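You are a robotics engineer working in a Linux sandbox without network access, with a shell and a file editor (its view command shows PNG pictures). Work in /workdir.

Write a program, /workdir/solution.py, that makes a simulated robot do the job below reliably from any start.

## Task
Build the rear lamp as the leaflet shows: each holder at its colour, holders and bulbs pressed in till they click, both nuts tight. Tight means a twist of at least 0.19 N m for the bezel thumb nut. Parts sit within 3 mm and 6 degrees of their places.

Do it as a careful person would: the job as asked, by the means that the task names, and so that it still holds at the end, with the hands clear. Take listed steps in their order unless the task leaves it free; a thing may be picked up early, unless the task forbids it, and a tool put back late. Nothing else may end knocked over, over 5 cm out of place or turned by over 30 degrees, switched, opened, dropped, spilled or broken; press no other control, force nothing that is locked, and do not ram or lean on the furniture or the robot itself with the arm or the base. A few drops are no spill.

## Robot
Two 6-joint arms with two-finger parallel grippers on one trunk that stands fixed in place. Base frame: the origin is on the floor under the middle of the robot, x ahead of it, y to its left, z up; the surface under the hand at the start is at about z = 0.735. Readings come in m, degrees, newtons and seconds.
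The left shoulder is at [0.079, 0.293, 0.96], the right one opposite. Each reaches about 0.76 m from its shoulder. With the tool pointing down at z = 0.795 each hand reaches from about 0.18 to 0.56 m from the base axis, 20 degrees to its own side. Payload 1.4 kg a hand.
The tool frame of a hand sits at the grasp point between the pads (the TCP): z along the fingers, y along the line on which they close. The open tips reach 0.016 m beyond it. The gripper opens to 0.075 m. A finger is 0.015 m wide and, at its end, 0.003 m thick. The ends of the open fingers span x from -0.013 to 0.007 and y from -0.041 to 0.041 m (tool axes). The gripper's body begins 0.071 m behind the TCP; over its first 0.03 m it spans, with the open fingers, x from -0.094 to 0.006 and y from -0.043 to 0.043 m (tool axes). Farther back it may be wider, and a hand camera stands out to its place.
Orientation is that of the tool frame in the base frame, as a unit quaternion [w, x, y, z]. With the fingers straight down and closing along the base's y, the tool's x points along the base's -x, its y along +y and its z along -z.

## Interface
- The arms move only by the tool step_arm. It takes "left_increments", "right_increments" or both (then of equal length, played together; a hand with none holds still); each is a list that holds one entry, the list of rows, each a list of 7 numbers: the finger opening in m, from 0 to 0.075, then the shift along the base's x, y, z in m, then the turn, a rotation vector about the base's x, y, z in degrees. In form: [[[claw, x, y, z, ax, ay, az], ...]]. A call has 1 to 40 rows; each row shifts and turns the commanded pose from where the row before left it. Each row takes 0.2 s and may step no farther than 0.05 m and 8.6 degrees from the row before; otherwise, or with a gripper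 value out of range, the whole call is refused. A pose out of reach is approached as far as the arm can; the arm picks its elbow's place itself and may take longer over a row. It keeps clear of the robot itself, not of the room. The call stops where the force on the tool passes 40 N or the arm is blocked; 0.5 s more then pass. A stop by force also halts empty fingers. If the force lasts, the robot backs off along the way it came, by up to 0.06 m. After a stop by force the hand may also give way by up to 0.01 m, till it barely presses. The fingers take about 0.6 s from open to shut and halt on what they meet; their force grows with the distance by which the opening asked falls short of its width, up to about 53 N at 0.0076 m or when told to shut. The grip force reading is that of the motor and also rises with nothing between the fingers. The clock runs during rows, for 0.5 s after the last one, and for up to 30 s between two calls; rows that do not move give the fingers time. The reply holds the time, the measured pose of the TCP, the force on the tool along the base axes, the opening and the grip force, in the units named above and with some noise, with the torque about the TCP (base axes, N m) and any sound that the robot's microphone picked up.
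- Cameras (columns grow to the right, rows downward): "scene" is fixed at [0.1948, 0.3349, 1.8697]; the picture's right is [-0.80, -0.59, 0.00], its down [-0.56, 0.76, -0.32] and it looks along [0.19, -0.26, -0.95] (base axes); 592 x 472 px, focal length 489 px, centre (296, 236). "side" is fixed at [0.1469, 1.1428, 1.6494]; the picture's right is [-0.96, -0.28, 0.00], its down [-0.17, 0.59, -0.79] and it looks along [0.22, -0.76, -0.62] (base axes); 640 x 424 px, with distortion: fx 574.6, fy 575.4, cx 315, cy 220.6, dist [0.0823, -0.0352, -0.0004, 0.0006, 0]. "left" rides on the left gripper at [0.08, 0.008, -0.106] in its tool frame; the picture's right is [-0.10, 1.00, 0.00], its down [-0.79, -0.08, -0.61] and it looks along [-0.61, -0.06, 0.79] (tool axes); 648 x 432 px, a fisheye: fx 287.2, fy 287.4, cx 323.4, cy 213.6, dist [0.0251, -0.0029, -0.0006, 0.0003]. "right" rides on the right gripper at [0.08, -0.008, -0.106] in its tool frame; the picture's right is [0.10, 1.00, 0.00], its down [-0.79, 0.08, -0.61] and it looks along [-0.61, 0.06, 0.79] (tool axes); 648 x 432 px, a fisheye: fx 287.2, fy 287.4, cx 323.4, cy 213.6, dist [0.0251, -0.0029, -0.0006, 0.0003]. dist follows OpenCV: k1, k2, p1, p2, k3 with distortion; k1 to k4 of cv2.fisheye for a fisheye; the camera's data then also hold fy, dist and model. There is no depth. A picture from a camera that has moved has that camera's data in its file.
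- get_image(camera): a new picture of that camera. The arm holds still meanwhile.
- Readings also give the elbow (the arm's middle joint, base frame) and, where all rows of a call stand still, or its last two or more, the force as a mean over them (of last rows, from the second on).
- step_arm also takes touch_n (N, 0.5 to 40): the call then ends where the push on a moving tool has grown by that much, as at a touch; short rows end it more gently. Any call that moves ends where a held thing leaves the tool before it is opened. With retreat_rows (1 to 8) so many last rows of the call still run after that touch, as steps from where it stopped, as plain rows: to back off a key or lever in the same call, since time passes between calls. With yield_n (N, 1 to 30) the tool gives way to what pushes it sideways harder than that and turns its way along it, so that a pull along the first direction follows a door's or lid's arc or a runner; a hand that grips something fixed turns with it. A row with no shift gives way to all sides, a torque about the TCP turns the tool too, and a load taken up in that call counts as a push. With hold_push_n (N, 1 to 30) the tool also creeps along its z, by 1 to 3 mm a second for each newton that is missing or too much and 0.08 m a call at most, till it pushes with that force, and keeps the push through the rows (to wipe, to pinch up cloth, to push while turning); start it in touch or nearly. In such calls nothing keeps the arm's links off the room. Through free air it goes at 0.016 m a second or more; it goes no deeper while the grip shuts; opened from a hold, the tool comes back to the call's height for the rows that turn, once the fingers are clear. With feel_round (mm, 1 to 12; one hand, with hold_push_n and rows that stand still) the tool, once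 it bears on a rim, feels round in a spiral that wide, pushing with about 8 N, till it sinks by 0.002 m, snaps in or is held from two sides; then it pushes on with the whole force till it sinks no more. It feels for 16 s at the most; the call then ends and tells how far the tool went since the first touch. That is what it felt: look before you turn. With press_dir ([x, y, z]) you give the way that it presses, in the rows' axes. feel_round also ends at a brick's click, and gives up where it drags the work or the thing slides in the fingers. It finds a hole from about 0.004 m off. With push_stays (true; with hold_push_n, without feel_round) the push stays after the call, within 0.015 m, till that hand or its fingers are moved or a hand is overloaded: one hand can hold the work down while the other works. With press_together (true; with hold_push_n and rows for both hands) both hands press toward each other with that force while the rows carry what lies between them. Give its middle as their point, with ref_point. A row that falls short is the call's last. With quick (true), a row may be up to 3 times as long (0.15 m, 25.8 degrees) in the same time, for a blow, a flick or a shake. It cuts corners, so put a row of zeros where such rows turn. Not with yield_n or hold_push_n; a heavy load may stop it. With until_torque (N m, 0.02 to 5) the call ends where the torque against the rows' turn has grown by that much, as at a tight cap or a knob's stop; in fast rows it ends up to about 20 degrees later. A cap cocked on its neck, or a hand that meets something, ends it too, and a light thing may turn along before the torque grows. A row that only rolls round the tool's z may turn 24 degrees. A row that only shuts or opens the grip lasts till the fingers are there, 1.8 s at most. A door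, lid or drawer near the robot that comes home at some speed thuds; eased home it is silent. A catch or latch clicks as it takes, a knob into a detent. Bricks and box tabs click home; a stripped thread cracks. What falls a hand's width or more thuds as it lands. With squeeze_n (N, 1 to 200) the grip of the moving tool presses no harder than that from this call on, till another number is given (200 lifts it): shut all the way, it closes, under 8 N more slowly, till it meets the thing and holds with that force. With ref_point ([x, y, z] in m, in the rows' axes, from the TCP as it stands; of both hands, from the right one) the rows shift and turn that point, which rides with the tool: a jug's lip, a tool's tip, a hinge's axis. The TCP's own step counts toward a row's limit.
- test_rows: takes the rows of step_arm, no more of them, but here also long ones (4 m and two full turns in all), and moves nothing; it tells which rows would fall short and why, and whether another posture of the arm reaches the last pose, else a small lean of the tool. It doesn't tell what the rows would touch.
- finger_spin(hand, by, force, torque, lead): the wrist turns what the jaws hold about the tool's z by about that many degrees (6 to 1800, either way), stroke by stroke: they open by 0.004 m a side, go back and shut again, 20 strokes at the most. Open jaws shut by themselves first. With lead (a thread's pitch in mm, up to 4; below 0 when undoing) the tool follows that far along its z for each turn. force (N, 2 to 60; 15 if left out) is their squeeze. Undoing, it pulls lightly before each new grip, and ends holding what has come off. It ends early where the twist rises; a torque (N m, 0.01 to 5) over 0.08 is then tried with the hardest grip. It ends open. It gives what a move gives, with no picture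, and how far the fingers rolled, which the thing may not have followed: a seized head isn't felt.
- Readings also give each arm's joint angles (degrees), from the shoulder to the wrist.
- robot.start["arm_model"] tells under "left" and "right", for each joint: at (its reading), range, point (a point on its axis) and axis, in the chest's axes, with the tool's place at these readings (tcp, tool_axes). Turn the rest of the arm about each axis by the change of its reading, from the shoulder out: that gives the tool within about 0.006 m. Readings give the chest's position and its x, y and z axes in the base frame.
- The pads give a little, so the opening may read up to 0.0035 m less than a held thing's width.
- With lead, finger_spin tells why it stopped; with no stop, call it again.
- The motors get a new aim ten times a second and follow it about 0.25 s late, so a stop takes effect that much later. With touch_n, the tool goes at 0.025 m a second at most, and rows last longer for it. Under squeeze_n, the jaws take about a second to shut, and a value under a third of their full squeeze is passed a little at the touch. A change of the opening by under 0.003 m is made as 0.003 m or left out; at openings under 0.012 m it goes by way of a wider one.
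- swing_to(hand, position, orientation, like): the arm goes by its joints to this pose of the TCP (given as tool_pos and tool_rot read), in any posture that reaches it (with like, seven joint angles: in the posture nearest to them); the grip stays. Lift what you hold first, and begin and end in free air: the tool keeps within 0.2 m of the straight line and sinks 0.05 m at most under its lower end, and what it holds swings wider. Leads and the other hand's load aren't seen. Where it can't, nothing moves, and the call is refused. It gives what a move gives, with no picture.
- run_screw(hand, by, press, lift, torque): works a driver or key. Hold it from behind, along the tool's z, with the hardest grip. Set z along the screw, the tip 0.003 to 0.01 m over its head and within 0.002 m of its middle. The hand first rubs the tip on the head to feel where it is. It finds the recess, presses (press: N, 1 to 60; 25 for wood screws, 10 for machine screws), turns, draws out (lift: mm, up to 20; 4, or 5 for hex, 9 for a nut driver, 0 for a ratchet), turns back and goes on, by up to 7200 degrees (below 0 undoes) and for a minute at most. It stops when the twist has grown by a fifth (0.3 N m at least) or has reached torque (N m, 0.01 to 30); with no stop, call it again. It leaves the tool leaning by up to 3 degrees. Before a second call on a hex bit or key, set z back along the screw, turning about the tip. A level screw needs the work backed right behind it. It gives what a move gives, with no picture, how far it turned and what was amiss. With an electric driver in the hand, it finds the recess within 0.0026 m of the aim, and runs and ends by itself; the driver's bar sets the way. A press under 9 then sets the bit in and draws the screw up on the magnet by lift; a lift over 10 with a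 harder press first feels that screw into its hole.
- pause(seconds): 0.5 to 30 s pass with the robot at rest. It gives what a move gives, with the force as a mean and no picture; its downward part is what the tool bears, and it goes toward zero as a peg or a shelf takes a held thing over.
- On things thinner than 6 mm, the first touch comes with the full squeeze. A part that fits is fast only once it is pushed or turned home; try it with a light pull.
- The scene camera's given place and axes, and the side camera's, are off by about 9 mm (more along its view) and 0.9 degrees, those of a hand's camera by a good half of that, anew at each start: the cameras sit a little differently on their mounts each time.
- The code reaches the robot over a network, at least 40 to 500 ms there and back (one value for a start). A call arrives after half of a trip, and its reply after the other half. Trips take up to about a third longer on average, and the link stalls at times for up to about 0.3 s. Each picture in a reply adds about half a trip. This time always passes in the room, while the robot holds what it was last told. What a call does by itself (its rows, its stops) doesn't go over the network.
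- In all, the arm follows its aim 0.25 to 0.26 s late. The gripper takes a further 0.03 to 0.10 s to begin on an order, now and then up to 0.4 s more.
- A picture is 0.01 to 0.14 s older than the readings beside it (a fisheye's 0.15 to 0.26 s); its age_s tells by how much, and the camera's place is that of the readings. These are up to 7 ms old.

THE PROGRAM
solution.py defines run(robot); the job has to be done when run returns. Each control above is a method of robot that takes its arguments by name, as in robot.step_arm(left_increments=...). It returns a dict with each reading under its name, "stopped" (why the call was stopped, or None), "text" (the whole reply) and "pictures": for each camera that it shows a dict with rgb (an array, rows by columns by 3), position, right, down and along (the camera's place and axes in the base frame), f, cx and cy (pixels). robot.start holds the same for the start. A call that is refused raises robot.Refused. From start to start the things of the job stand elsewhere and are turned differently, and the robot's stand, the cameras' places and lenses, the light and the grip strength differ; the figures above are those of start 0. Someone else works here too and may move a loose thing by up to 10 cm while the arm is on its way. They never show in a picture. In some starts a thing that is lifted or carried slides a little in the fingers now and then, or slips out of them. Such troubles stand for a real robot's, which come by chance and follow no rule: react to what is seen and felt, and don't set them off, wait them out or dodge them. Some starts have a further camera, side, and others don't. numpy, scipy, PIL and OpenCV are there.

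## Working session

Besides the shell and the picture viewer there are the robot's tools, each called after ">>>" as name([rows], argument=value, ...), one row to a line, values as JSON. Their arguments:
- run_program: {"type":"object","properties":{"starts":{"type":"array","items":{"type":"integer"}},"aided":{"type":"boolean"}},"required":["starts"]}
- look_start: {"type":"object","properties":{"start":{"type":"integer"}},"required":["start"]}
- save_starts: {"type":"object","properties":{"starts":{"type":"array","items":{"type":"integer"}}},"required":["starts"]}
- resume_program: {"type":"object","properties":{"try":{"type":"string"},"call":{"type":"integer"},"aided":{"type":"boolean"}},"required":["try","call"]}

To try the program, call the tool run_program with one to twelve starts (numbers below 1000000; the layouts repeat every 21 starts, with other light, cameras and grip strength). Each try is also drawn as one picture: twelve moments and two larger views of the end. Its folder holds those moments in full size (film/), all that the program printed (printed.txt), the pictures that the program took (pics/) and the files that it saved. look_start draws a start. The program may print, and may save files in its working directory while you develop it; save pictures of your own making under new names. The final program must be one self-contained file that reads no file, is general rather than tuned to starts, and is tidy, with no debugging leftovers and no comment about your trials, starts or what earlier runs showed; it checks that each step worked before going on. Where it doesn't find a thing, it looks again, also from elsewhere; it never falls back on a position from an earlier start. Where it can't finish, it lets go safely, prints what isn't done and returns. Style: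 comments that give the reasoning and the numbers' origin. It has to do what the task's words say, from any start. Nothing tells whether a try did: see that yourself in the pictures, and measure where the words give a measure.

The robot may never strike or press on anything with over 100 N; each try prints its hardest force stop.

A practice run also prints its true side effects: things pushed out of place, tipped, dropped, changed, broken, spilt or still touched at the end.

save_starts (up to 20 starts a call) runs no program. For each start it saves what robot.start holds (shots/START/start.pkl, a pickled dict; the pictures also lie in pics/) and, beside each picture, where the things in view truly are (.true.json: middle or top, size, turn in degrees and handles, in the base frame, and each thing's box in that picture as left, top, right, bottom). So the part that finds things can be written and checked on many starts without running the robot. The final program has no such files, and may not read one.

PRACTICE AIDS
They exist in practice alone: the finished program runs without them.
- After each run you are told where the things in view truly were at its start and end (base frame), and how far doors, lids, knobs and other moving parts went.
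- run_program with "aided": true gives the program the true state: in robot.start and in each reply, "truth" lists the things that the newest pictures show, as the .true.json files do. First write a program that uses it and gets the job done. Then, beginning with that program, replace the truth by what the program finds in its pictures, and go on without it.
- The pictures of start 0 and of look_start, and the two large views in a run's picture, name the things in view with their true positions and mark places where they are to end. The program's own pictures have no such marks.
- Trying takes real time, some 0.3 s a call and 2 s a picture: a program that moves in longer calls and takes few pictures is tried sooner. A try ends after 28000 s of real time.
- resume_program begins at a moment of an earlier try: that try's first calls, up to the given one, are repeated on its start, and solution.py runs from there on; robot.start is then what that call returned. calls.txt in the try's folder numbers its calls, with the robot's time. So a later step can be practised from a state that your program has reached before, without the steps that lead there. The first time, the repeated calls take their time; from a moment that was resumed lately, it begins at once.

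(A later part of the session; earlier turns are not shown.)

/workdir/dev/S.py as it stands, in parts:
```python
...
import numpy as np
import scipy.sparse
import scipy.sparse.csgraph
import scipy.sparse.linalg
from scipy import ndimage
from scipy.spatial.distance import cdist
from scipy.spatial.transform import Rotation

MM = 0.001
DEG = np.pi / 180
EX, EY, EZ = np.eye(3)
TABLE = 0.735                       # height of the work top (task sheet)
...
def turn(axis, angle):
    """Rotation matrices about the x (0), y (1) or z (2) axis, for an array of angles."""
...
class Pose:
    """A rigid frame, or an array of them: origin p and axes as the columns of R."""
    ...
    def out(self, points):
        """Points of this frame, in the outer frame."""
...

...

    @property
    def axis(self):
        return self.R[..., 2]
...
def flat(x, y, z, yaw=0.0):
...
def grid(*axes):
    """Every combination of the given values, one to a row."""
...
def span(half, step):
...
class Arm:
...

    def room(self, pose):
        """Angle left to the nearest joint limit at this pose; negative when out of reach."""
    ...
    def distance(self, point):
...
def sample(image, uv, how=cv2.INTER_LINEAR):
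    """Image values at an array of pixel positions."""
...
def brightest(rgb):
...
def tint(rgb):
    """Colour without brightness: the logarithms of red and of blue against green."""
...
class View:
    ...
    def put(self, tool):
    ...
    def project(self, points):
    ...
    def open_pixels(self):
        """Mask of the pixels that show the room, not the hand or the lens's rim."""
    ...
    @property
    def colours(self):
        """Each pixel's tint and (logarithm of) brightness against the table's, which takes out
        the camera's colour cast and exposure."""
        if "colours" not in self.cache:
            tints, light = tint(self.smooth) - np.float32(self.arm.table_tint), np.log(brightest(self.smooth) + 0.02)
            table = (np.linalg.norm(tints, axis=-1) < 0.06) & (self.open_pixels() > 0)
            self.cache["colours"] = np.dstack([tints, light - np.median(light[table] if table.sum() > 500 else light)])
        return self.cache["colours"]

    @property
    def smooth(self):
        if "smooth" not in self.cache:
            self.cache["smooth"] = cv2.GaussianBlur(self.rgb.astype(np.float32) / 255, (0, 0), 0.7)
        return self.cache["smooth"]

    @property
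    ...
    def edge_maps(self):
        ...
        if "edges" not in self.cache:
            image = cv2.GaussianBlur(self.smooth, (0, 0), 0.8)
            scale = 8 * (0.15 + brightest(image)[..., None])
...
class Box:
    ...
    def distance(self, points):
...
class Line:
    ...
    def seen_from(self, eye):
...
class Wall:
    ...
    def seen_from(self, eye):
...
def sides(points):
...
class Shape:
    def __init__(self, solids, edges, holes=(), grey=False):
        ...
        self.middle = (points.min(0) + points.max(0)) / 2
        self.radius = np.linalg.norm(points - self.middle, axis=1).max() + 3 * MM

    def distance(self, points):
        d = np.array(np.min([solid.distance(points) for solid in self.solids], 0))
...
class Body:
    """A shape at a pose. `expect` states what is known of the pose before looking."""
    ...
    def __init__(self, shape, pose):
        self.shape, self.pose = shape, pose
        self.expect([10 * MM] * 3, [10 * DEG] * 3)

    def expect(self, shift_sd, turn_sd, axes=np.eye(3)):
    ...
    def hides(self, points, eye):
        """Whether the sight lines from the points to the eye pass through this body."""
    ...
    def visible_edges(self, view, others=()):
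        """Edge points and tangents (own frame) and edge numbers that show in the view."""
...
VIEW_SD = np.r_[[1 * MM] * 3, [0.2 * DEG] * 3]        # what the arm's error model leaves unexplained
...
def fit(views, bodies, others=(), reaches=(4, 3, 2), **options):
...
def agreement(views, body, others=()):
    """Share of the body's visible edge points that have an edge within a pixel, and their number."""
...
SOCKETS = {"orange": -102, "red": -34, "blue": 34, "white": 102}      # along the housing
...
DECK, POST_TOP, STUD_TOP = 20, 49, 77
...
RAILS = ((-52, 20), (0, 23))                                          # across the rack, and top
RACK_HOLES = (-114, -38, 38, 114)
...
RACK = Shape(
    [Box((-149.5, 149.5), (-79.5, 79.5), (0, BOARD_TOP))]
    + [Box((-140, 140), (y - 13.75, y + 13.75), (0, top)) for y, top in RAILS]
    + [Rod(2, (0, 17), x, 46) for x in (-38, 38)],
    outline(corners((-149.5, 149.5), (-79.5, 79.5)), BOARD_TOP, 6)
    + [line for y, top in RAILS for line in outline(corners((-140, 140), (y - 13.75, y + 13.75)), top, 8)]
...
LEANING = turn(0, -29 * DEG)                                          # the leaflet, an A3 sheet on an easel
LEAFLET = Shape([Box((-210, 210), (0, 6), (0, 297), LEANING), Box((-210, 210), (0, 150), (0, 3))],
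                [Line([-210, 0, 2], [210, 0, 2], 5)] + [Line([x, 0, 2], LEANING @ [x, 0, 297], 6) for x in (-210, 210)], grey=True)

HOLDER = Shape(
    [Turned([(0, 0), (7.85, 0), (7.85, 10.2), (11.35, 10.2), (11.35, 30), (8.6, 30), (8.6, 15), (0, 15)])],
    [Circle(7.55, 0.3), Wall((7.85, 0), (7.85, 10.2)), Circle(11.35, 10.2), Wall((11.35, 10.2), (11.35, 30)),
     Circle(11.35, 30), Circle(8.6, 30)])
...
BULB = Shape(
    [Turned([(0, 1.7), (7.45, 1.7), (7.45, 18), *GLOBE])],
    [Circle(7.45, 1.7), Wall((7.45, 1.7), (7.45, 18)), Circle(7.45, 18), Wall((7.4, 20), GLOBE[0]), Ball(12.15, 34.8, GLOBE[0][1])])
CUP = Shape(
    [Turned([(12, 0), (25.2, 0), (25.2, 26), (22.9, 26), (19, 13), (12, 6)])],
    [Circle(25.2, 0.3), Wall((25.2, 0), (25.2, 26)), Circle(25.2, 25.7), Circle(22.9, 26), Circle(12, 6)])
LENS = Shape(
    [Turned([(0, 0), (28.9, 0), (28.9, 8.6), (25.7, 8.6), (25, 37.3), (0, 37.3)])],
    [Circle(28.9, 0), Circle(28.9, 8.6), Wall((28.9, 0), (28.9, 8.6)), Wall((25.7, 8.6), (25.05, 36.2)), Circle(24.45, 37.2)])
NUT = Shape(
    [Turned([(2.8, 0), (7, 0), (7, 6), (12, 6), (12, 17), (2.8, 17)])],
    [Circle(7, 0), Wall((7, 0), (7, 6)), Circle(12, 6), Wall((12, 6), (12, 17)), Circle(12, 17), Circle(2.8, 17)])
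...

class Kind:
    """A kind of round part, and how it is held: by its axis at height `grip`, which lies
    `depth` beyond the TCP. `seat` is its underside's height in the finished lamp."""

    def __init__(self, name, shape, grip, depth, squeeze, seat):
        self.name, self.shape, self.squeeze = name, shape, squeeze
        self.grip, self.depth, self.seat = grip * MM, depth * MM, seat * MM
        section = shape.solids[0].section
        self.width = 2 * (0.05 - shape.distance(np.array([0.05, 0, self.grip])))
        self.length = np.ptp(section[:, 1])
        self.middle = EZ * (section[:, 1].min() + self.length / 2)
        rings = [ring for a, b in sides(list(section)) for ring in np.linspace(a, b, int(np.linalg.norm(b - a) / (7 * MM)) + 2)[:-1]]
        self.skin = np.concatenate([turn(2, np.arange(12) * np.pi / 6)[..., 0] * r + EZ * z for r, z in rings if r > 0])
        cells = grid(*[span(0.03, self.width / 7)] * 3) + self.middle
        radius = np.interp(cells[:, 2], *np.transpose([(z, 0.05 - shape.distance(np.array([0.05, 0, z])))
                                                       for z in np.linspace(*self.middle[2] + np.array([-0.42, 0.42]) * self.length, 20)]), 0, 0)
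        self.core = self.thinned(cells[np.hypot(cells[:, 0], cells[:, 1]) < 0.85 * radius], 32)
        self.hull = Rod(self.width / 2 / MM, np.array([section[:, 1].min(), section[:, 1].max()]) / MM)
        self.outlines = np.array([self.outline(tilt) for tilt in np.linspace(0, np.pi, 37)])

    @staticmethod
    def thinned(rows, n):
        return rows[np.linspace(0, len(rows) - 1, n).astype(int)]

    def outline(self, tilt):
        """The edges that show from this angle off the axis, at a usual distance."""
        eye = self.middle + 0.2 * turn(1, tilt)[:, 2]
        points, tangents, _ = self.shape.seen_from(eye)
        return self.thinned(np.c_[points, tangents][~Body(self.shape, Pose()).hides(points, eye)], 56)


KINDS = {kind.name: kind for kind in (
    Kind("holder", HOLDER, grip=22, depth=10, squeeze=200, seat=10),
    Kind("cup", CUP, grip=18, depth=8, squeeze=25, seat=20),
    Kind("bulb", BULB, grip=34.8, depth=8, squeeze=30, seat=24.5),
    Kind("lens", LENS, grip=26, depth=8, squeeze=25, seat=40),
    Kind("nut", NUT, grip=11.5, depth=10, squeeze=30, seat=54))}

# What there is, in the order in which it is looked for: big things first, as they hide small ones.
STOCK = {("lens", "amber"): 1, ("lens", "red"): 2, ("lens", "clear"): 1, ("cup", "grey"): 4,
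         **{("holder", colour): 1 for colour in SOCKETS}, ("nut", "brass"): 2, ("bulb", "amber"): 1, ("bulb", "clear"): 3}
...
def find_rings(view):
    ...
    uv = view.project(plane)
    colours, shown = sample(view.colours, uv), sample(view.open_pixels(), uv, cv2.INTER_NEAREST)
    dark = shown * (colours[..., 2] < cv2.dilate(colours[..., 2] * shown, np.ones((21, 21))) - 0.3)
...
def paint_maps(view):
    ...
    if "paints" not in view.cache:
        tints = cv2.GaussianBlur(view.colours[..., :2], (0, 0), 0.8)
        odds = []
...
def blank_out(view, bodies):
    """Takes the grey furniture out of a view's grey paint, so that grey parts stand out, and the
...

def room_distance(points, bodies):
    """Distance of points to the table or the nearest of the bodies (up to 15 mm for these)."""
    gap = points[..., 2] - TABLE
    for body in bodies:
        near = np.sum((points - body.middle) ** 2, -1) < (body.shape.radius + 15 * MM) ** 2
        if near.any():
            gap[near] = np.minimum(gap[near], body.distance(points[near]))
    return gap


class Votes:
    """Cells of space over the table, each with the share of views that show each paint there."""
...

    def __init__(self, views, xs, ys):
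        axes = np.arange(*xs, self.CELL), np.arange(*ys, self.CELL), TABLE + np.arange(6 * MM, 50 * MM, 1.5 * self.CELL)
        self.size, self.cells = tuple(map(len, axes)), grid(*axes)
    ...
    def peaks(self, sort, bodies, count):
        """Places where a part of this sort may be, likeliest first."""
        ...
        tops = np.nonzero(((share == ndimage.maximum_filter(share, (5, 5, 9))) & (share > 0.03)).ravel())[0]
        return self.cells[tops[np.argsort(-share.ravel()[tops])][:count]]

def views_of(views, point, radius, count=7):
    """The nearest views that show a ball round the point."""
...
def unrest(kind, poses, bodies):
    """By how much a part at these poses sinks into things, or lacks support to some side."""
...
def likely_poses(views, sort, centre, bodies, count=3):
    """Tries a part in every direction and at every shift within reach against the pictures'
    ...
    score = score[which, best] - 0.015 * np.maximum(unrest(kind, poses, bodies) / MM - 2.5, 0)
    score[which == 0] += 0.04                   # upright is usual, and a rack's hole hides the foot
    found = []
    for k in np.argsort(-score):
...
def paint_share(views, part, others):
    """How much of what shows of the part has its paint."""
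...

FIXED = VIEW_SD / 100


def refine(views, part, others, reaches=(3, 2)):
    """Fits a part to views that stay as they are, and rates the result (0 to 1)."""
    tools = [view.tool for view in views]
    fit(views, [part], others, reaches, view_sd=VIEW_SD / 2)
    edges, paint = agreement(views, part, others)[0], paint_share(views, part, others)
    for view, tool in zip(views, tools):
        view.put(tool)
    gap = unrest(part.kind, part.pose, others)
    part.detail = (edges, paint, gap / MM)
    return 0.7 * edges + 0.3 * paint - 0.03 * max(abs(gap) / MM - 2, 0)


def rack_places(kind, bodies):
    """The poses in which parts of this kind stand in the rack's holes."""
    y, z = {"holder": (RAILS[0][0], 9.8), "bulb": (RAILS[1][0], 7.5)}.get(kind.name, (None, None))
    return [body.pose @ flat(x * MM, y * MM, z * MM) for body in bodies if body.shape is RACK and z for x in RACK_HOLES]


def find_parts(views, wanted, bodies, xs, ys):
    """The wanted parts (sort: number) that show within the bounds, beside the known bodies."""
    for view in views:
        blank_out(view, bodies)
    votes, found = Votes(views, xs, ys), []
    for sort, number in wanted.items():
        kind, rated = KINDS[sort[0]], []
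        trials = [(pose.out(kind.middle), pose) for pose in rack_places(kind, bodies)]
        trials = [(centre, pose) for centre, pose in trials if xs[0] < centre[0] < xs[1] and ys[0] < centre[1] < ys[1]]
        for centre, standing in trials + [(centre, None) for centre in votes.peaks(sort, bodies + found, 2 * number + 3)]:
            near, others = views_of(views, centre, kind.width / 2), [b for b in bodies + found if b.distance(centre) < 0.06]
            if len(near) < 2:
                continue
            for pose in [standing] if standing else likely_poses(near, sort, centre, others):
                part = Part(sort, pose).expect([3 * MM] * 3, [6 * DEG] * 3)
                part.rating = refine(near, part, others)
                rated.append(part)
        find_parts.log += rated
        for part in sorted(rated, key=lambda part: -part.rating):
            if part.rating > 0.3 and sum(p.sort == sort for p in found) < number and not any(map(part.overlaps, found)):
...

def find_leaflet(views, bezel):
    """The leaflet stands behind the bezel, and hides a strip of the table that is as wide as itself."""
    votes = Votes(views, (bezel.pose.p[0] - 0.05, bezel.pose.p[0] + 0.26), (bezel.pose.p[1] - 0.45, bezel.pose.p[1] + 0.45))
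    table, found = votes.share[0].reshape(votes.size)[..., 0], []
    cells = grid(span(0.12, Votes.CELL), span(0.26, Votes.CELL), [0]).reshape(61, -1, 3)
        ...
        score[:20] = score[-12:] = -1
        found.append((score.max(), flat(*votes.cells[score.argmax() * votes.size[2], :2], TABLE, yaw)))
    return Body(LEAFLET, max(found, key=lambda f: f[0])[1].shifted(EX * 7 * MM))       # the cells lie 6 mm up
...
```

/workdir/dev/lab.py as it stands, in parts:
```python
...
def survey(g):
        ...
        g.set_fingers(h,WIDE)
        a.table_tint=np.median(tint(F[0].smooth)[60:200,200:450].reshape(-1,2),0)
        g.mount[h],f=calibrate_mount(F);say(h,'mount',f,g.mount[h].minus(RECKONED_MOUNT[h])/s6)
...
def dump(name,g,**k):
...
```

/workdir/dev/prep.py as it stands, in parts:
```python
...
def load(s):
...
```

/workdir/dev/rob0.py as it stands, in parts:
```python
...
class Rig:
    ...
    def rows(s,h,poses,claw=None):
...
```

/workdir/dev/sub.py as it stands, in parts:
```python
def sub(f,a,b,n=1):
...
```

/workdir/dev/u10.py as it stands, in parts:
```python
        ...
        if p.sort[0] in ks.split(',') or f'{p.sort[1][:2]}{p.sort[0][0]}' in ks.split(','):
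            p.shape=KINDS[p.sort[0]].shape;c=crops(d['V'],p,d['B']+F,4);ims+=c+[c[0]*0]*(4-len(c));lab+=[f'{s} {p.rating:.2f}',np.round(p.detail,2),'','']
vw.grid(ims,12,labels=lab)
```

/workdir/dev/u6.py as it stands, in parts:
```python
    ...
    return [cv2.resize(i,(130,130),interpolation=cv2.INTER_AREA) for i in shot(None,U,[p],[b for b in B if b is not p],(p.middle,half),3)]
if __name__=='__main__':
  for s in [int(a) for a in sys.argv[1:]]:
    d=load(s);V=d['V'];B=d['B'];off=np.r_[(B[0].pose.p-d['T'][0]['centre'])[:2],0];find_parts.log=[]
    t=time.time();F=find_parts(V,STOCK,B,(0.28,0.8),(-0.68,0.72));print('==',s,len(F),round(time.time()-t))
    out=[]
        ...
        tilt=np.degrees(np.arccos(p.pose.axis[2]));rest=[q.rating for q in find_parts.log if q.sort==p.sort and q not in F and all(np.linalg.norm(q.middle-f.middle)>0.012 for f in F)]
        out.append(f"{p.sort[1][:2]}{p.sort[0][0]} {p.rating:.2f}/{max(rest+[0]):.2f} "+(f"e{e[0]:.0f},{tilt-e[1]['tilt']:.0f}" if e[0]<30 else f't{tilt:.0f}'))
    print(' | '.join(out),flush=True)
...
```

```bash
cd /workdir/dev && cat > build.py <<'E'
"""build.py -> dev/S.py (with #D lines);  build.py dev -> also solution.py with the #D lines;  build.py final -> solution.py without"""
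import glob,sys,re
def source(): return ''.join(open(f).read() for f in sorted(glob.glob('/workdir/src/p*.py')))
if __name__=='__main__':
    s=source();open('/workdir/dev/S.py','w').write(s)
    if sys.argv[1:]==['dev']: open('/workdir/solution.py','w').write(s.rstrip()+'\n')
    if sys.argv[1:]==['final']: open('/workdir/solution.py','w').write(re.sub(r'\n{4,}','\n\n\n',''.join(l for l in s.splitlines(True) if not l.rstrip().endswith('#D'))).rstrip()+'\n')
E
cat > dbg.py <<'E'
import numpy as np,cv2,pickle,time,os
np.set_printoptions(precision=2,suppress=True,linewidth=220)
OUT=None;CLOCK=[None];N=[0]
s6=np.r_[[1e-3]*3,[np.pi/180]*3]
def log(*a):
    global OUT
    if OUT is None: OUT=open('out.txt' if '/runs/' in os.getcwd() else '/dev/null','w')
    print(f'[{N[0]}]',*[f'{x:.2f}' if isinstance(x,(float,np.floating)) else x for x in a],file=OUT,flush=True)
def heard(r,control):
    N[0]+=1
    L=[l for l in r.get('text','').split('\n') if l and not l.startswith(('left_','right_','t:','chest','left joints','right joints','stops so'))]
    if L and control!='get_image': log('   >>',control,' / '.join(L)[:600])
def snap(name,view,bodies,others=(),at=None,half=90):
    if '/runs/' not in os.getcwd(): return
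    im=(255*(view.rgb/255)**0.7).astype(np.uint8);o=np.zeros(2);k=1.5
    if at is not None:
        k=2.5;o=np.round(view.project(at)-half).astype(int);im=cv2.warpAffine(im,np.float32([[1,0,-o[0]],[0,1,-o[1]]]),(2*half,2*half))
    im=cv2.resize(im,None,fx=k,fy=k,interpolation=cv2.INTER_CUBIC)
    for b in bodies:
        l,t,n=b.visible_edges(view,[*bodies,*others])
        for u in (view.project(b.pose.out(l))-o+0.5)*k-0.5: cv2.circle(im,(int(u[0]*8),int(u[1]*8)),7,(255,0,255),-1,cv2.LINE_AA,3)
    os.makedirs('dbg',exist_ok=True);cv2.imwrite(f'dbg/{N[0]:04d}_{name}.jpg',im[...,::-1])
def keep(job,tag):
    """checkpoint for resume_program"""
    if '/runs/' not in os.getcwd(): return
    g=job.rig;r,rep=g.robot,g.reply;g.robot=None;g.reply=None
    import sys;mod=type(job).__module__
    os.makedirs('ck',exist_ok=True)
    def plain(x,seen={}):
        return x
    try: open(f'ck/{N[0]}.pkl','wb').write(dumps(job))
    finally: g.robot,g.reply=r,rep
    log('checkpoint',tag)
import io
def dumps(job):
    G=type(job).__init__.__globals__;names={id(v):k for k,v in G.items() if type(v).__name__=='Shape' or isinstance(v,type)}
    names.update({id(v):'KINDS:'+k for k,v in G['KINDS'].items()})
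    class P(pickle.Pickler):
        def persistent_id(self,o):
            if id(o) in names and (not isinstance(o,type) or o.__module__==type(job).__module__): return names[id(o)]
    f=io.BytesIO();P(f,2).dump(job);return f.getvalue()
def loads(path,G):
    class U(pickle.Unpickler):
        def persistent_load(self,n): return G['KINDS'][n[6:]] if n.startswith('KINDS:') else G[n]
    return U(open(path,'rb')).load()
def resume(job,robot):
    """if /workdir/tmp/resume names a checkpoint, and this is a resumed try, go on from it"""
    if robot.start['t']>1 and os.path.exists('/workdir/tmp/resume'):
        p=open('/workdir/tmp/resume').read().strip();job=loads(p,type(job).__init__.__globals__);job.rig.robot=robot;job.rig.reply=robot.start;N[0]=int(os.path.basename(p)[:-4])
    return job
E
python3 - <<'E'
from sub import sub
sub('src/p1_arm.py','''from scipy.spatial.transform import Rotation
''','''from scipy.spatial.transform import Rotation
import sys; sys.path.insert(0, "/workdir/dev"); import dbg; from dbg import log, snap, s6   #D
''')
sub('src/p1_arm.py','''import scipy.sparse
import scipy.sparse.csgraph
import scipy.sparse.linalg
''','')
sub('src/p1_arm.py','''from scipy.spatial.distance import cdist
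''','')
sub('src/p1_arm.py','''    def room(self, pose):''','''    def slack(self, pose):''')
sub('src/p2_view.py','''        if "colours" not in self.cache:
            tints, light = tint(self.smooth) - np.float32(self.arm.table_tint), np.log(brightest(self.smooth) + 0.02)
            table = (np.linalg.norm(tints, axis=-1) < 0.06) & (self.open_pixels() > 0)
            self.cache["colours"] = np.dstack([tints, light - np.median(light[table] if table.sum() > 500 else light)])
        return self.cache["colours"]

    @property
    def smooth(self):
        if "smooth" not in self.cache:
            self.cache["smooth"] = cv2.GaussianBlur(self.rgb.astype(np.float32) / 255, (0, 0), 0.7)
        return self.cache["smooth"]
''','''        tints, light = self.tints(), np.log(brightest(self.smooth()) + 0.02)
        table = (np.linalg.norm(tints, axis=-1) < 0.06) & (self.open_pixels() > 0)
        return np.dstack([tints, light - np.median(light[table] if table.sum() > 500 else light)])

    def tints(self):
        return tint(self.smooth()) - np.float32(self.arm.table_tint)

    def smooth(self):
        return cv2.GaussianBlur(self.rgb.astype(np.float32) / 255, (0, 0), 0.7)
''')
sub('src/p2_view.py','''    @property
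    def colours(self):''','''    def colours(self):''')
sub('src/p2_view.py','cv2.GaussianBlur(self.smooth, (0, 0), 0.8)','cv2.GaussianBlur(self.smooth(), (0, 0), 0.8)')
sub('src/p5_find.py','sample(view.colours, uv)','sample(view.colours(), uv)')
sub('src/p5b_parts.py','view.colours[..., :2]','view.tints()')
sub('src/p3_shape.py','''        self.radius = np.linalg.norm(points - self.middle, axis=1).max() + 3 * MM
''','''        self.radius = np.linalg.norm(points - self.middle, axis=1).max() + 3 * MM
        self.skin = np.r_[points[::3], points[::3] * [1, 1, 0]]      # stands for the shape while it is carried
''')
sub('src/p3_shape.py','''        self.shape, self.pose = shape, pose
''','''        self.shape, self.pose, self.skin = shape, pose, shape.skin
''')
sub('src/p4_parts.py','''    [Line([-210, 0, 2], [210, 0, 2], 5)] + [Line([x, 0, 2], LEANING @ [x, 0, 297], 6) for x in (-210, 210)], grey=True)''','''    [Line([x, 0, 0], LEANING @ [x, 0, 297]) for x in (-215, 215)], grey=True)'''.replace('    [Line','    [Line'))
sub('src/p4_parts.py','Box((-210, 210), (0, 6), (0, 297), LEANING), Box((-210, 210), (0, 150), (0, 3))','Box((-215, 215), (-2, 6), (0, 300), LEANING), Box((-215, 215), (0, 150), (0, 3))')
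s=open('../src/p4_parts.py').read()
a=s.index('class Kind:')
s=s[:a]+'''class Kind:
    """A kind of round part. It is held by its axis at the first height in `grips` (the others
    serve only to move it to a better place), with the fingertips `bite` beyond that point.
    Going into the lamp it could first touch with its origin at height `entry`, and ends at `seat`.
    `lies` is its axis's tilt when it rests on its side."""

    def __init__(self, name, shape, grips, bite, squeeze, entry, seat, lies):
        self.name, self.shape, self.squeeze, self.lies = name, shape, squeeze, lies * DEG
        self.grips, self.bite, self.entry, self.seat = np.array(grips) * MM, bite * MM, entry * MM, seat * MM
        section = shape.solids[0].section
        self.width, self.length = self.width_at(self.grips[0]), np.ptp(section[:, 1])
        self.middle = EZ * (section[:, 1].min() + self.length / 2)
        rings = [ring for a, b in sides(list(section)) for ring in np.linspace(a, b, int(np.linalg.norm(b - a) / (7 * MM)) + 2)[:-1]]
        self.skin = np.concatenate([turn(2, np.arange(12) * np.pi / 6)[..., 0] * r + EZ * z for r, z in rings if r > 0])
        cells = grid(*[span(0.03, self.width / 7)] * 3) + self.middle
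        heights = self.middle[2] + np.linspace(-0.42, 0.42, 20) * self.length
        width = np.interp(cells[:, 2], heights, [self.width_at(z) for z in heights], 0, 0)
        self.core = self.thinned(cells[np.hypot(cells[:, 0], cells[:, 1]) < 0.425 * width], 32)
        self.outlines = np.array([self.outline(tilt) for tilt in np.linspace(0, np.pi, 37)])

    def width_at(self, height):
        return 2 * float(0.05 - self.shape.distance(np.array([0.05, 0, height])))

    @staticmethod
    def thinned(rows, n):
        return rows[np.linspace(0, len(rows) - 1, n).astype(int)]

    def outline(self, tilt):
        """The edges that show from this angle off the axis, at a usual distance."""
        eye = self.middle + 0.2 * turn(1, tilt)[:, 2]
        points, tangents, _ = self.shape.seen_from(eye)
        return self.thinned(np.c_[points, tangents][~Body(self.shape, Pose()).hides(points, eye)], 56)


# A holder needs the full squeeze for its press; glass and thin walls get about half of it.
KINDS = {kind.name: kind for kind in (
    Kind("holder", HOLDER, grips=(21, 27, 14), bite=6.5, squeeze=200, entry=DECK, seat=10, lies=90),
    Kind("cup", CUP, grips=(17,), bite=7.5, squeeze=25, entry=40, seat=DECK, lies=90),
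    Kind("bulb", BULB, grips=(34.8, 11), bite=7.5, squeeze=30, entry=38.3, seat=24.5, lies=81),
    Kind("lens", LENS, grips=(26,), bite=7.5, squeeze=25, entry=46, seat=40, lies=97),
    Kind("nut", NUT, grips=(11.5,), bite=4.5, squeeze=30, entry=STUD_TOP, seat=54, lies=90))}

# What there is, in the order in which it is looked for: big things first, as they hide small ones.
STOCK = {("lens", "amber"): 1, ("lens", "red"): 2, ("lens", "clear"): 1, ("cup", "grey"): 4,
         **{("holder", colour): 1 for colour in SOCKETS}, ("nut", "brass"): 2, ("bulb", "amber"): 1, ("bulb", "clear"): 3}


class Part(Body):
    def __init__(self, sort, pose):
        self.sort, self.kind = sort, KINDS[sort[0]]
        super().__init__(self.kind.shape, pose)
        self.skin = self.kind.skin

    def crowds(self, other):
        """Whether the two are too near each other to be both there."""
        return np.linalg.norm((self.middle - other.middle)[:2]) < 0.4 * (self.kind.width + other.kind.width)

    def __str__(self):
        return " ".join(self.sort[::-1])


'''
open('../src/p4_parts.py','w').write(s)
s=open('../src/p5b_parts.py').read()
a=s.index('FIXED = VIEW_SD');b=s.index('def find_leaflet(')
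s=s[:a]+'''FIXED = VIEW_SD / 100
PRESENT = 0.33                  # real parts rate 0.4 (clear bulbs) to 0.9, bare table under 0.2


def rating(views, part, others):
    """How well the pictures bear out the part at its pose, by its edges and its paint (0 to 1)."""
    return agreement(views, part, others)[0] ** 0.7 * paint_share(views, part, others) ** 0.3


def usualness(axis):
    """Parts mostly stand, often lie, and are hardly ever upside down."""
    return 0.02 * axis[..., 2] + 0.02 * (axis[..., 2] > 0.9)


def refine(views, part, others):
    """Fits a part to the views, which stay as they were, and rates the result."""
    tools = [view.tool for view in views]
    fit(views, [part.expect([3 * MM] * 3, [6 * DEG] * 3)], others, (3, 2), view_sd=VIEW_SD / 2)
    merit = rating(views, part, others) + usualness(part.pose.axis)
    for view, tool in zip(views, tools):
        view.put(tool)
    return merit - 0.03 * max(abs(unrest(part.kind, part.pose, others)) / MM - 2, 0)


def rack_places(kind, bodies):
    """The poses in which parts of this kind stand in the rack's holes."""
    y, z = {"holder": (RAILS[0][0], 9.8), "bulb": (RAILS[1][0], 7.5)}.get(kind.name, (None, None))
    return [body.pose @ flat(x * MM, y * MM, z * MM) for body in bodies if body.shape is RACK and z for x in RACK_HOLES]


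def find_parts(views, wanted, bodies, xs, ys, hints=()):
    """The wanted parts (sort: number) that show within the bounds, beside the known bodies.
    Besides the places that the paints point to, the hints' poses and the rack's holes are tried."""
    for view in views:
        blank_out(view, bodies)
    votes, found = Votes(views, xs, ys), []
    for kind in dict.fromkeys(KINDS[name] for name, _ in wanted):
        rated, known = [], bodies + found
        for sort in [sort for sort in wanted if sort[0] == kind.name and wanted[sort] > 0]:
            tries = [(pose.out(kind.middle), pose) for pose in rack_places(kind, bodies) + [h.pose for h in hints if h.sort == sort]]
            tries = [(centre, pose) for centre, pose in tries if xs[0] < centre[0] < xs[1] and ys[0] < centre[1] < ys[1]]
            for centre, given in tries + [(centre, None) for centre in votes.peaks(sort, known, 2 * wanted[sort] + 2)]:
                near, others = views_of(views, centre, kind.width / 2), [b for b in known if b.distance(centre) < 0.06]
                for pose in [] if len(near) < 2 else [given] if given else likely_poses(near, sort, centre, others):
                    part = Part(sort, pose)
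                    rated.append((refine(near, part, others), part))
                    part.merit = rated[-1][0]   #D
        find_parts.log = getattr(find_parts, "log", [])[-300:] + [p for _, p in rated]   #D
        for merit, part in sorted(rated, key=lambda r: -r[0]):
            crowded = any(part.crowds(other) for other in bodies + found if isinstance(other, Part))
            if merit > PRESENT and not crowded and sum(p.sort == part.sort for p in found) < wanted[part.sort]:
                found.append(part)
    return found


def find_table_ends(views):
    """How far to the right and to the left the table has been seen. A wall stands at its right
    end, and a bench beyond its left one."""
    votes = Votes(views, (0.25, 0.7), (-0.9, 0.9), 7 * MM)
    ys = votes.cells[:votes.size[1], 1][np.sum(votes.share[0].reshape(votes.size[:2]) > 0.5, 0) > 15]
    return np.array([ys.min(), ys.max()])


'''+s[b:]
open('../src/p5b_parts.py','w').write(s)
sub('src/p5b_parts.py','''    def __init__(self, views, xs, ys):
        axes = np.arange(*xs, self.CELL), np.arange(*ys, self.CELL), TABLE + np.arange(6 * MM, 50 * MM, 1.5 * self.CELL)''','''    def __init__(self, views, xs, ys, top=56 * MM):
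        axes = np.arange(*xs, self.CELL), np.arange(*ys, self.CELL), TABLE + np.arange(6 * MM, top, 1.5 * self.CELL)''')
sub('src/p5b_parts.py','''(bezel.pose.p[1] - 0.45, bezel.pose.p[1] + 0.45))
    table, found = votes.share[0].reshape(votes.size)[..., 0], []''','''(bezel.pose.p[1] - 0.45, bezel.pose.p[1] + 0.45), 7 * MM)
    table, found = votes.share[0].reshape(votes.size[:2]), []''')
sub('src/p5b_parts.py','score.argmax() * votes.size[2], :2]','score.argmax(), :2]')
sub('src/p5b_parts.py','''    score[which == 0] += 0.04                   # upright is usual, and a rack's hole hides the foot
''','''    score += usualness(poses.axis)
''')
sub('src/p5b_parts.py','''        return self.cells[tops[np.argsort(-share.ravel()[tops])][:count]]''','''        places = self.cells[tops[np.argsort(-share.ravel()[tops])]]
        taken = [body for body in bodies if isinstance(body, Part)]
        return [place for place in places
                if all(np.linalg.norm((place - part.middle)[:2]) > part.kind.width / 2 + 4 * MM for part in taken)][:count]''')
sub('src/p5b_parts.py','''def room_distance(points, bodies):
    """Distance of points to the table or the nearest of the bodies (up to 15 mm for these)."""
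    gap = points[..., 2] - TABLE
    for body in bodies:
        near = np.sum((points - body.middle) ** 2, -1) < (body.shape.radius + 15 * MM) ** 2
        if near.any():
            gap[near] = np.minimum(gap[near], body.distance(points[near]))
    return gap
''','''def room_distance(points, bodies, reach=15 * MM):
    """Distance of points to the table, or to the nearest body that is within reach of them."""
    x, y, z = (np.ascontiguousarray(points[..., i]) for i in range(3))
    gap, low, high = z - TABLE, np.array([x.min(), y.min(), z.min()]) if x.size else 0, [x.max(), y.max(), z.max()] if x.size else 0
    for body in bodies:
        middle, radius = body.middle, body.shape.radius
        if np.linalg.norm(middle - np.clip(middle, low, high)) < radius + np.max(reach):
            near = (x - middle[0]) ** 2 + (y - middle[1]) ** 2 + (z - middle[2]) ** 2 < (radius + reach) ** 2
            gap[near] = np.minimum(gap[near], body.distance(points[near]))
    return gap
''')
sub('dev/u6.py',"find_parts(V,STOCK,B,(0.28,0.8),(-0.68,0.72));print('==',s,len(F),round(time.time()-t))","find_parts(V,STOCK,B,(0.26,0.8),ends+[0.02,-0.02]);print('==',s,len(F),round(time.time()-t),(ends-[B[2].pose.p[1],B[1].pose.p[1]])*1000,e0*1000)")
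sub('dev/u6.py',"t=time.time();F=","V=[v for v in V if v.q[2]>35*DEG and not (v.arm.hand=='right' and V.index(v)>41 and agreement([v],B[2])[0]<0.4)];d['V']=V;ends=find_table_ends(V);e0=find_table_ends(V[:8]+V[9:11]+V[14:22]+V[23:25])-ends;t=time.time();F=")
s=open('u6.py').read().replace('.rating','.merit');open('u6.py','w').write(s)
s=open('u10.py').read().replace('.rating','.merit').replace('np.round(p.detail,2)',"''");open('u10.py','w').write(s)
s=open('lab.py').read().replace('F[0].smooth)','F[0].smooth())');open('lab.py','w').write(s)
s=open('u6.py').read().replace("out.append(f","(p.merit<0.65 or tilt>25 and e[0]>30 or e[0]<30 and abs(tilt-e[1]['tilt'])>6) and out.append(f");open('u6.py','w').write(s)
E
python3 build.py; export OMP_NUM_THREADS=1 OPENBLAS_NUM_THREADS=1; (python3 u6.py 106 107 108 109 110 111 112 113 114 115 116 > ../tmp/a.txt &  python3 u6.py 117 118 119 120 121 122 123 124 125 126 > ../tmp/b.txt; wait); cat ../tmp/a.txt ../tmp/b.txt
```

```text
== 106 18 27 [-318.38  316.32] [ -4. -12.]
brn 0.72/0.32 t45 | clb 0.65/0.54 e1,2 | clb 0.59/0.54 t93 | clb 0.55/0.54 e1,2
== 107 18 27 [-314.61  338.54] [36.  0.]
grc 0.69/0.31 e2,7 | clb 0.64/0.47 t1 | clb 0.64/0.47 e2,-0 | clb 0.59/0.47 e3,-8
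== 108 18 26 [-319.03  312.63] [  0. -52.]
clb 0.63/0.56 t81 | clb 0.54/0.56 e7,-5 | clb 0.47/0.56 e4,0
== 109 18 26 [-320.83  314.28] [4. 0.]
clb 0.64/0.42 e2,2 | clb 0.59/0.42 t80 | clb 0.56/0.42 e3,-1
== 110 18 26 [-320.58  314.21] [  0. -12.]
clb 0.63/0.58 e3,1 | clb 0.60/0.58 e3,1 | clb 0.57/0.58 t81
== 111 18 26 [-319.48  315.28] [-4. -8.]
amb 0.62/0.29 e3,1 | clb 0.54/0.45 e4,-2 | clb 0.49/0.45 t69 | clb 0.48/0.45 e4,1
== 112 18 28 [-319.36  311.47] [  32. -276.]
clb 0.62/0.51 e2,1 | clb 0.56/0.51 t1 | clb 0.55/0.51 e3,12
== 113 18 27 [-314.6   317.14] [ 228. -116.]
whh 0.87/0.41 t88 | clb 0.63/0.48 e4,2 | clb 0.55/0.48 e6,14 | clb 0.52/0.48 t82
== 114 18 26 [-333.92  308.43] [ 4. -8.]
clb 0.53/0.31 e3,12 | clb 0.48/0.31 e3,-2 | clb 0.48/0.31 t1
== 115 18 27 [-318.95  315.95] [  -4. -208.]
brn 0.66/0.31 t55 | clb 0.58/0.59 e2,-0 | clb 0.54/0.59 e3,14 | clb 0.43/0.59 t1
== 116 18 26 [-320.57  332.41] [  0. -12.]
clb 0.60/0.44 e1,3 | clb 0.58/0.44 e1,0 | clb 0.50/0.44 t0
== 117 18 27 [-318.68  316.01] [  88. -264.]
clb 0.63/0.46 e2,2 | clb 0.62/0.46 t82 | clb 0.58/0.46 e5,4
== 118 18 27 [-320.21  314.58] [  -4. -268.]
clb 0.61/0.51 t83 | clb 0.60/0.51 e7,2 | clb 0.49/0.51 t54
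== 119 18 27 [-318.22  316.56] [  0. -12.]
whh 0.81/0.46 t94 | brn 0.63/0.33 t41 | amb 0.63/0.36 e1,2 | clb 0.58/0.43 e2,1 | clb 0.56/0.43 t82 | clb 0.48/0.43 e3,-29
== 120 18 27 [-319.85  318.8 ] [ 132. -208.]
clb 0.62/0.49 e2,0 | amb 0.59/0.31 e5,-26 | clb 0.52/0.49 t1
== 121 18 27 [-317.46  317.39] [-4.  0.]
brn 0.51/0.27 t9 | amb 0.63/0.47 e3,2 | clb 0.56/0.55 e6,-0 | clb 0.43/0.55 t14 | clb 0.43/0.55 e2,2
== 122 18 26 [-320.5  314.2] [   0. -280.]
clb 0.60/0.54 e8,-5 | clb 0.51/0.54 t1 | clb 0.47/0.54 e9,14
== 123 18 26 [-317.45  310.16] [  0. -68.]
amb 0.69/0.32 e2,12 | clb 0.64/0.68 e4,0 | clb 0.60/0.68 t81
== 124 18 25 [-318.73  314.07] [0. 8.]
clb 0.68/0.39 t82 | clb 0.61/0.39 e3,2 | clb 0.59/0.39 e3,0
== 125 18 26 [-317.8   316.07] [-4. -8.]
grc 0.63/0.31 e1,0 | brn 0.33/0.31 t54 | clb 0.65/0.49 e2,-0 | clb 0.57/0.49 t56 | clb 0.50/0.49 e4,13
== 126 18 27 [-318.25  316.39] [-4.  4.]
orh 0.63/0.29 e1,-3 | clb 0.63/0.44 e1,-2 | clb 0.61/0.44 e1,1 | clb 0.59/0.44 t81
```

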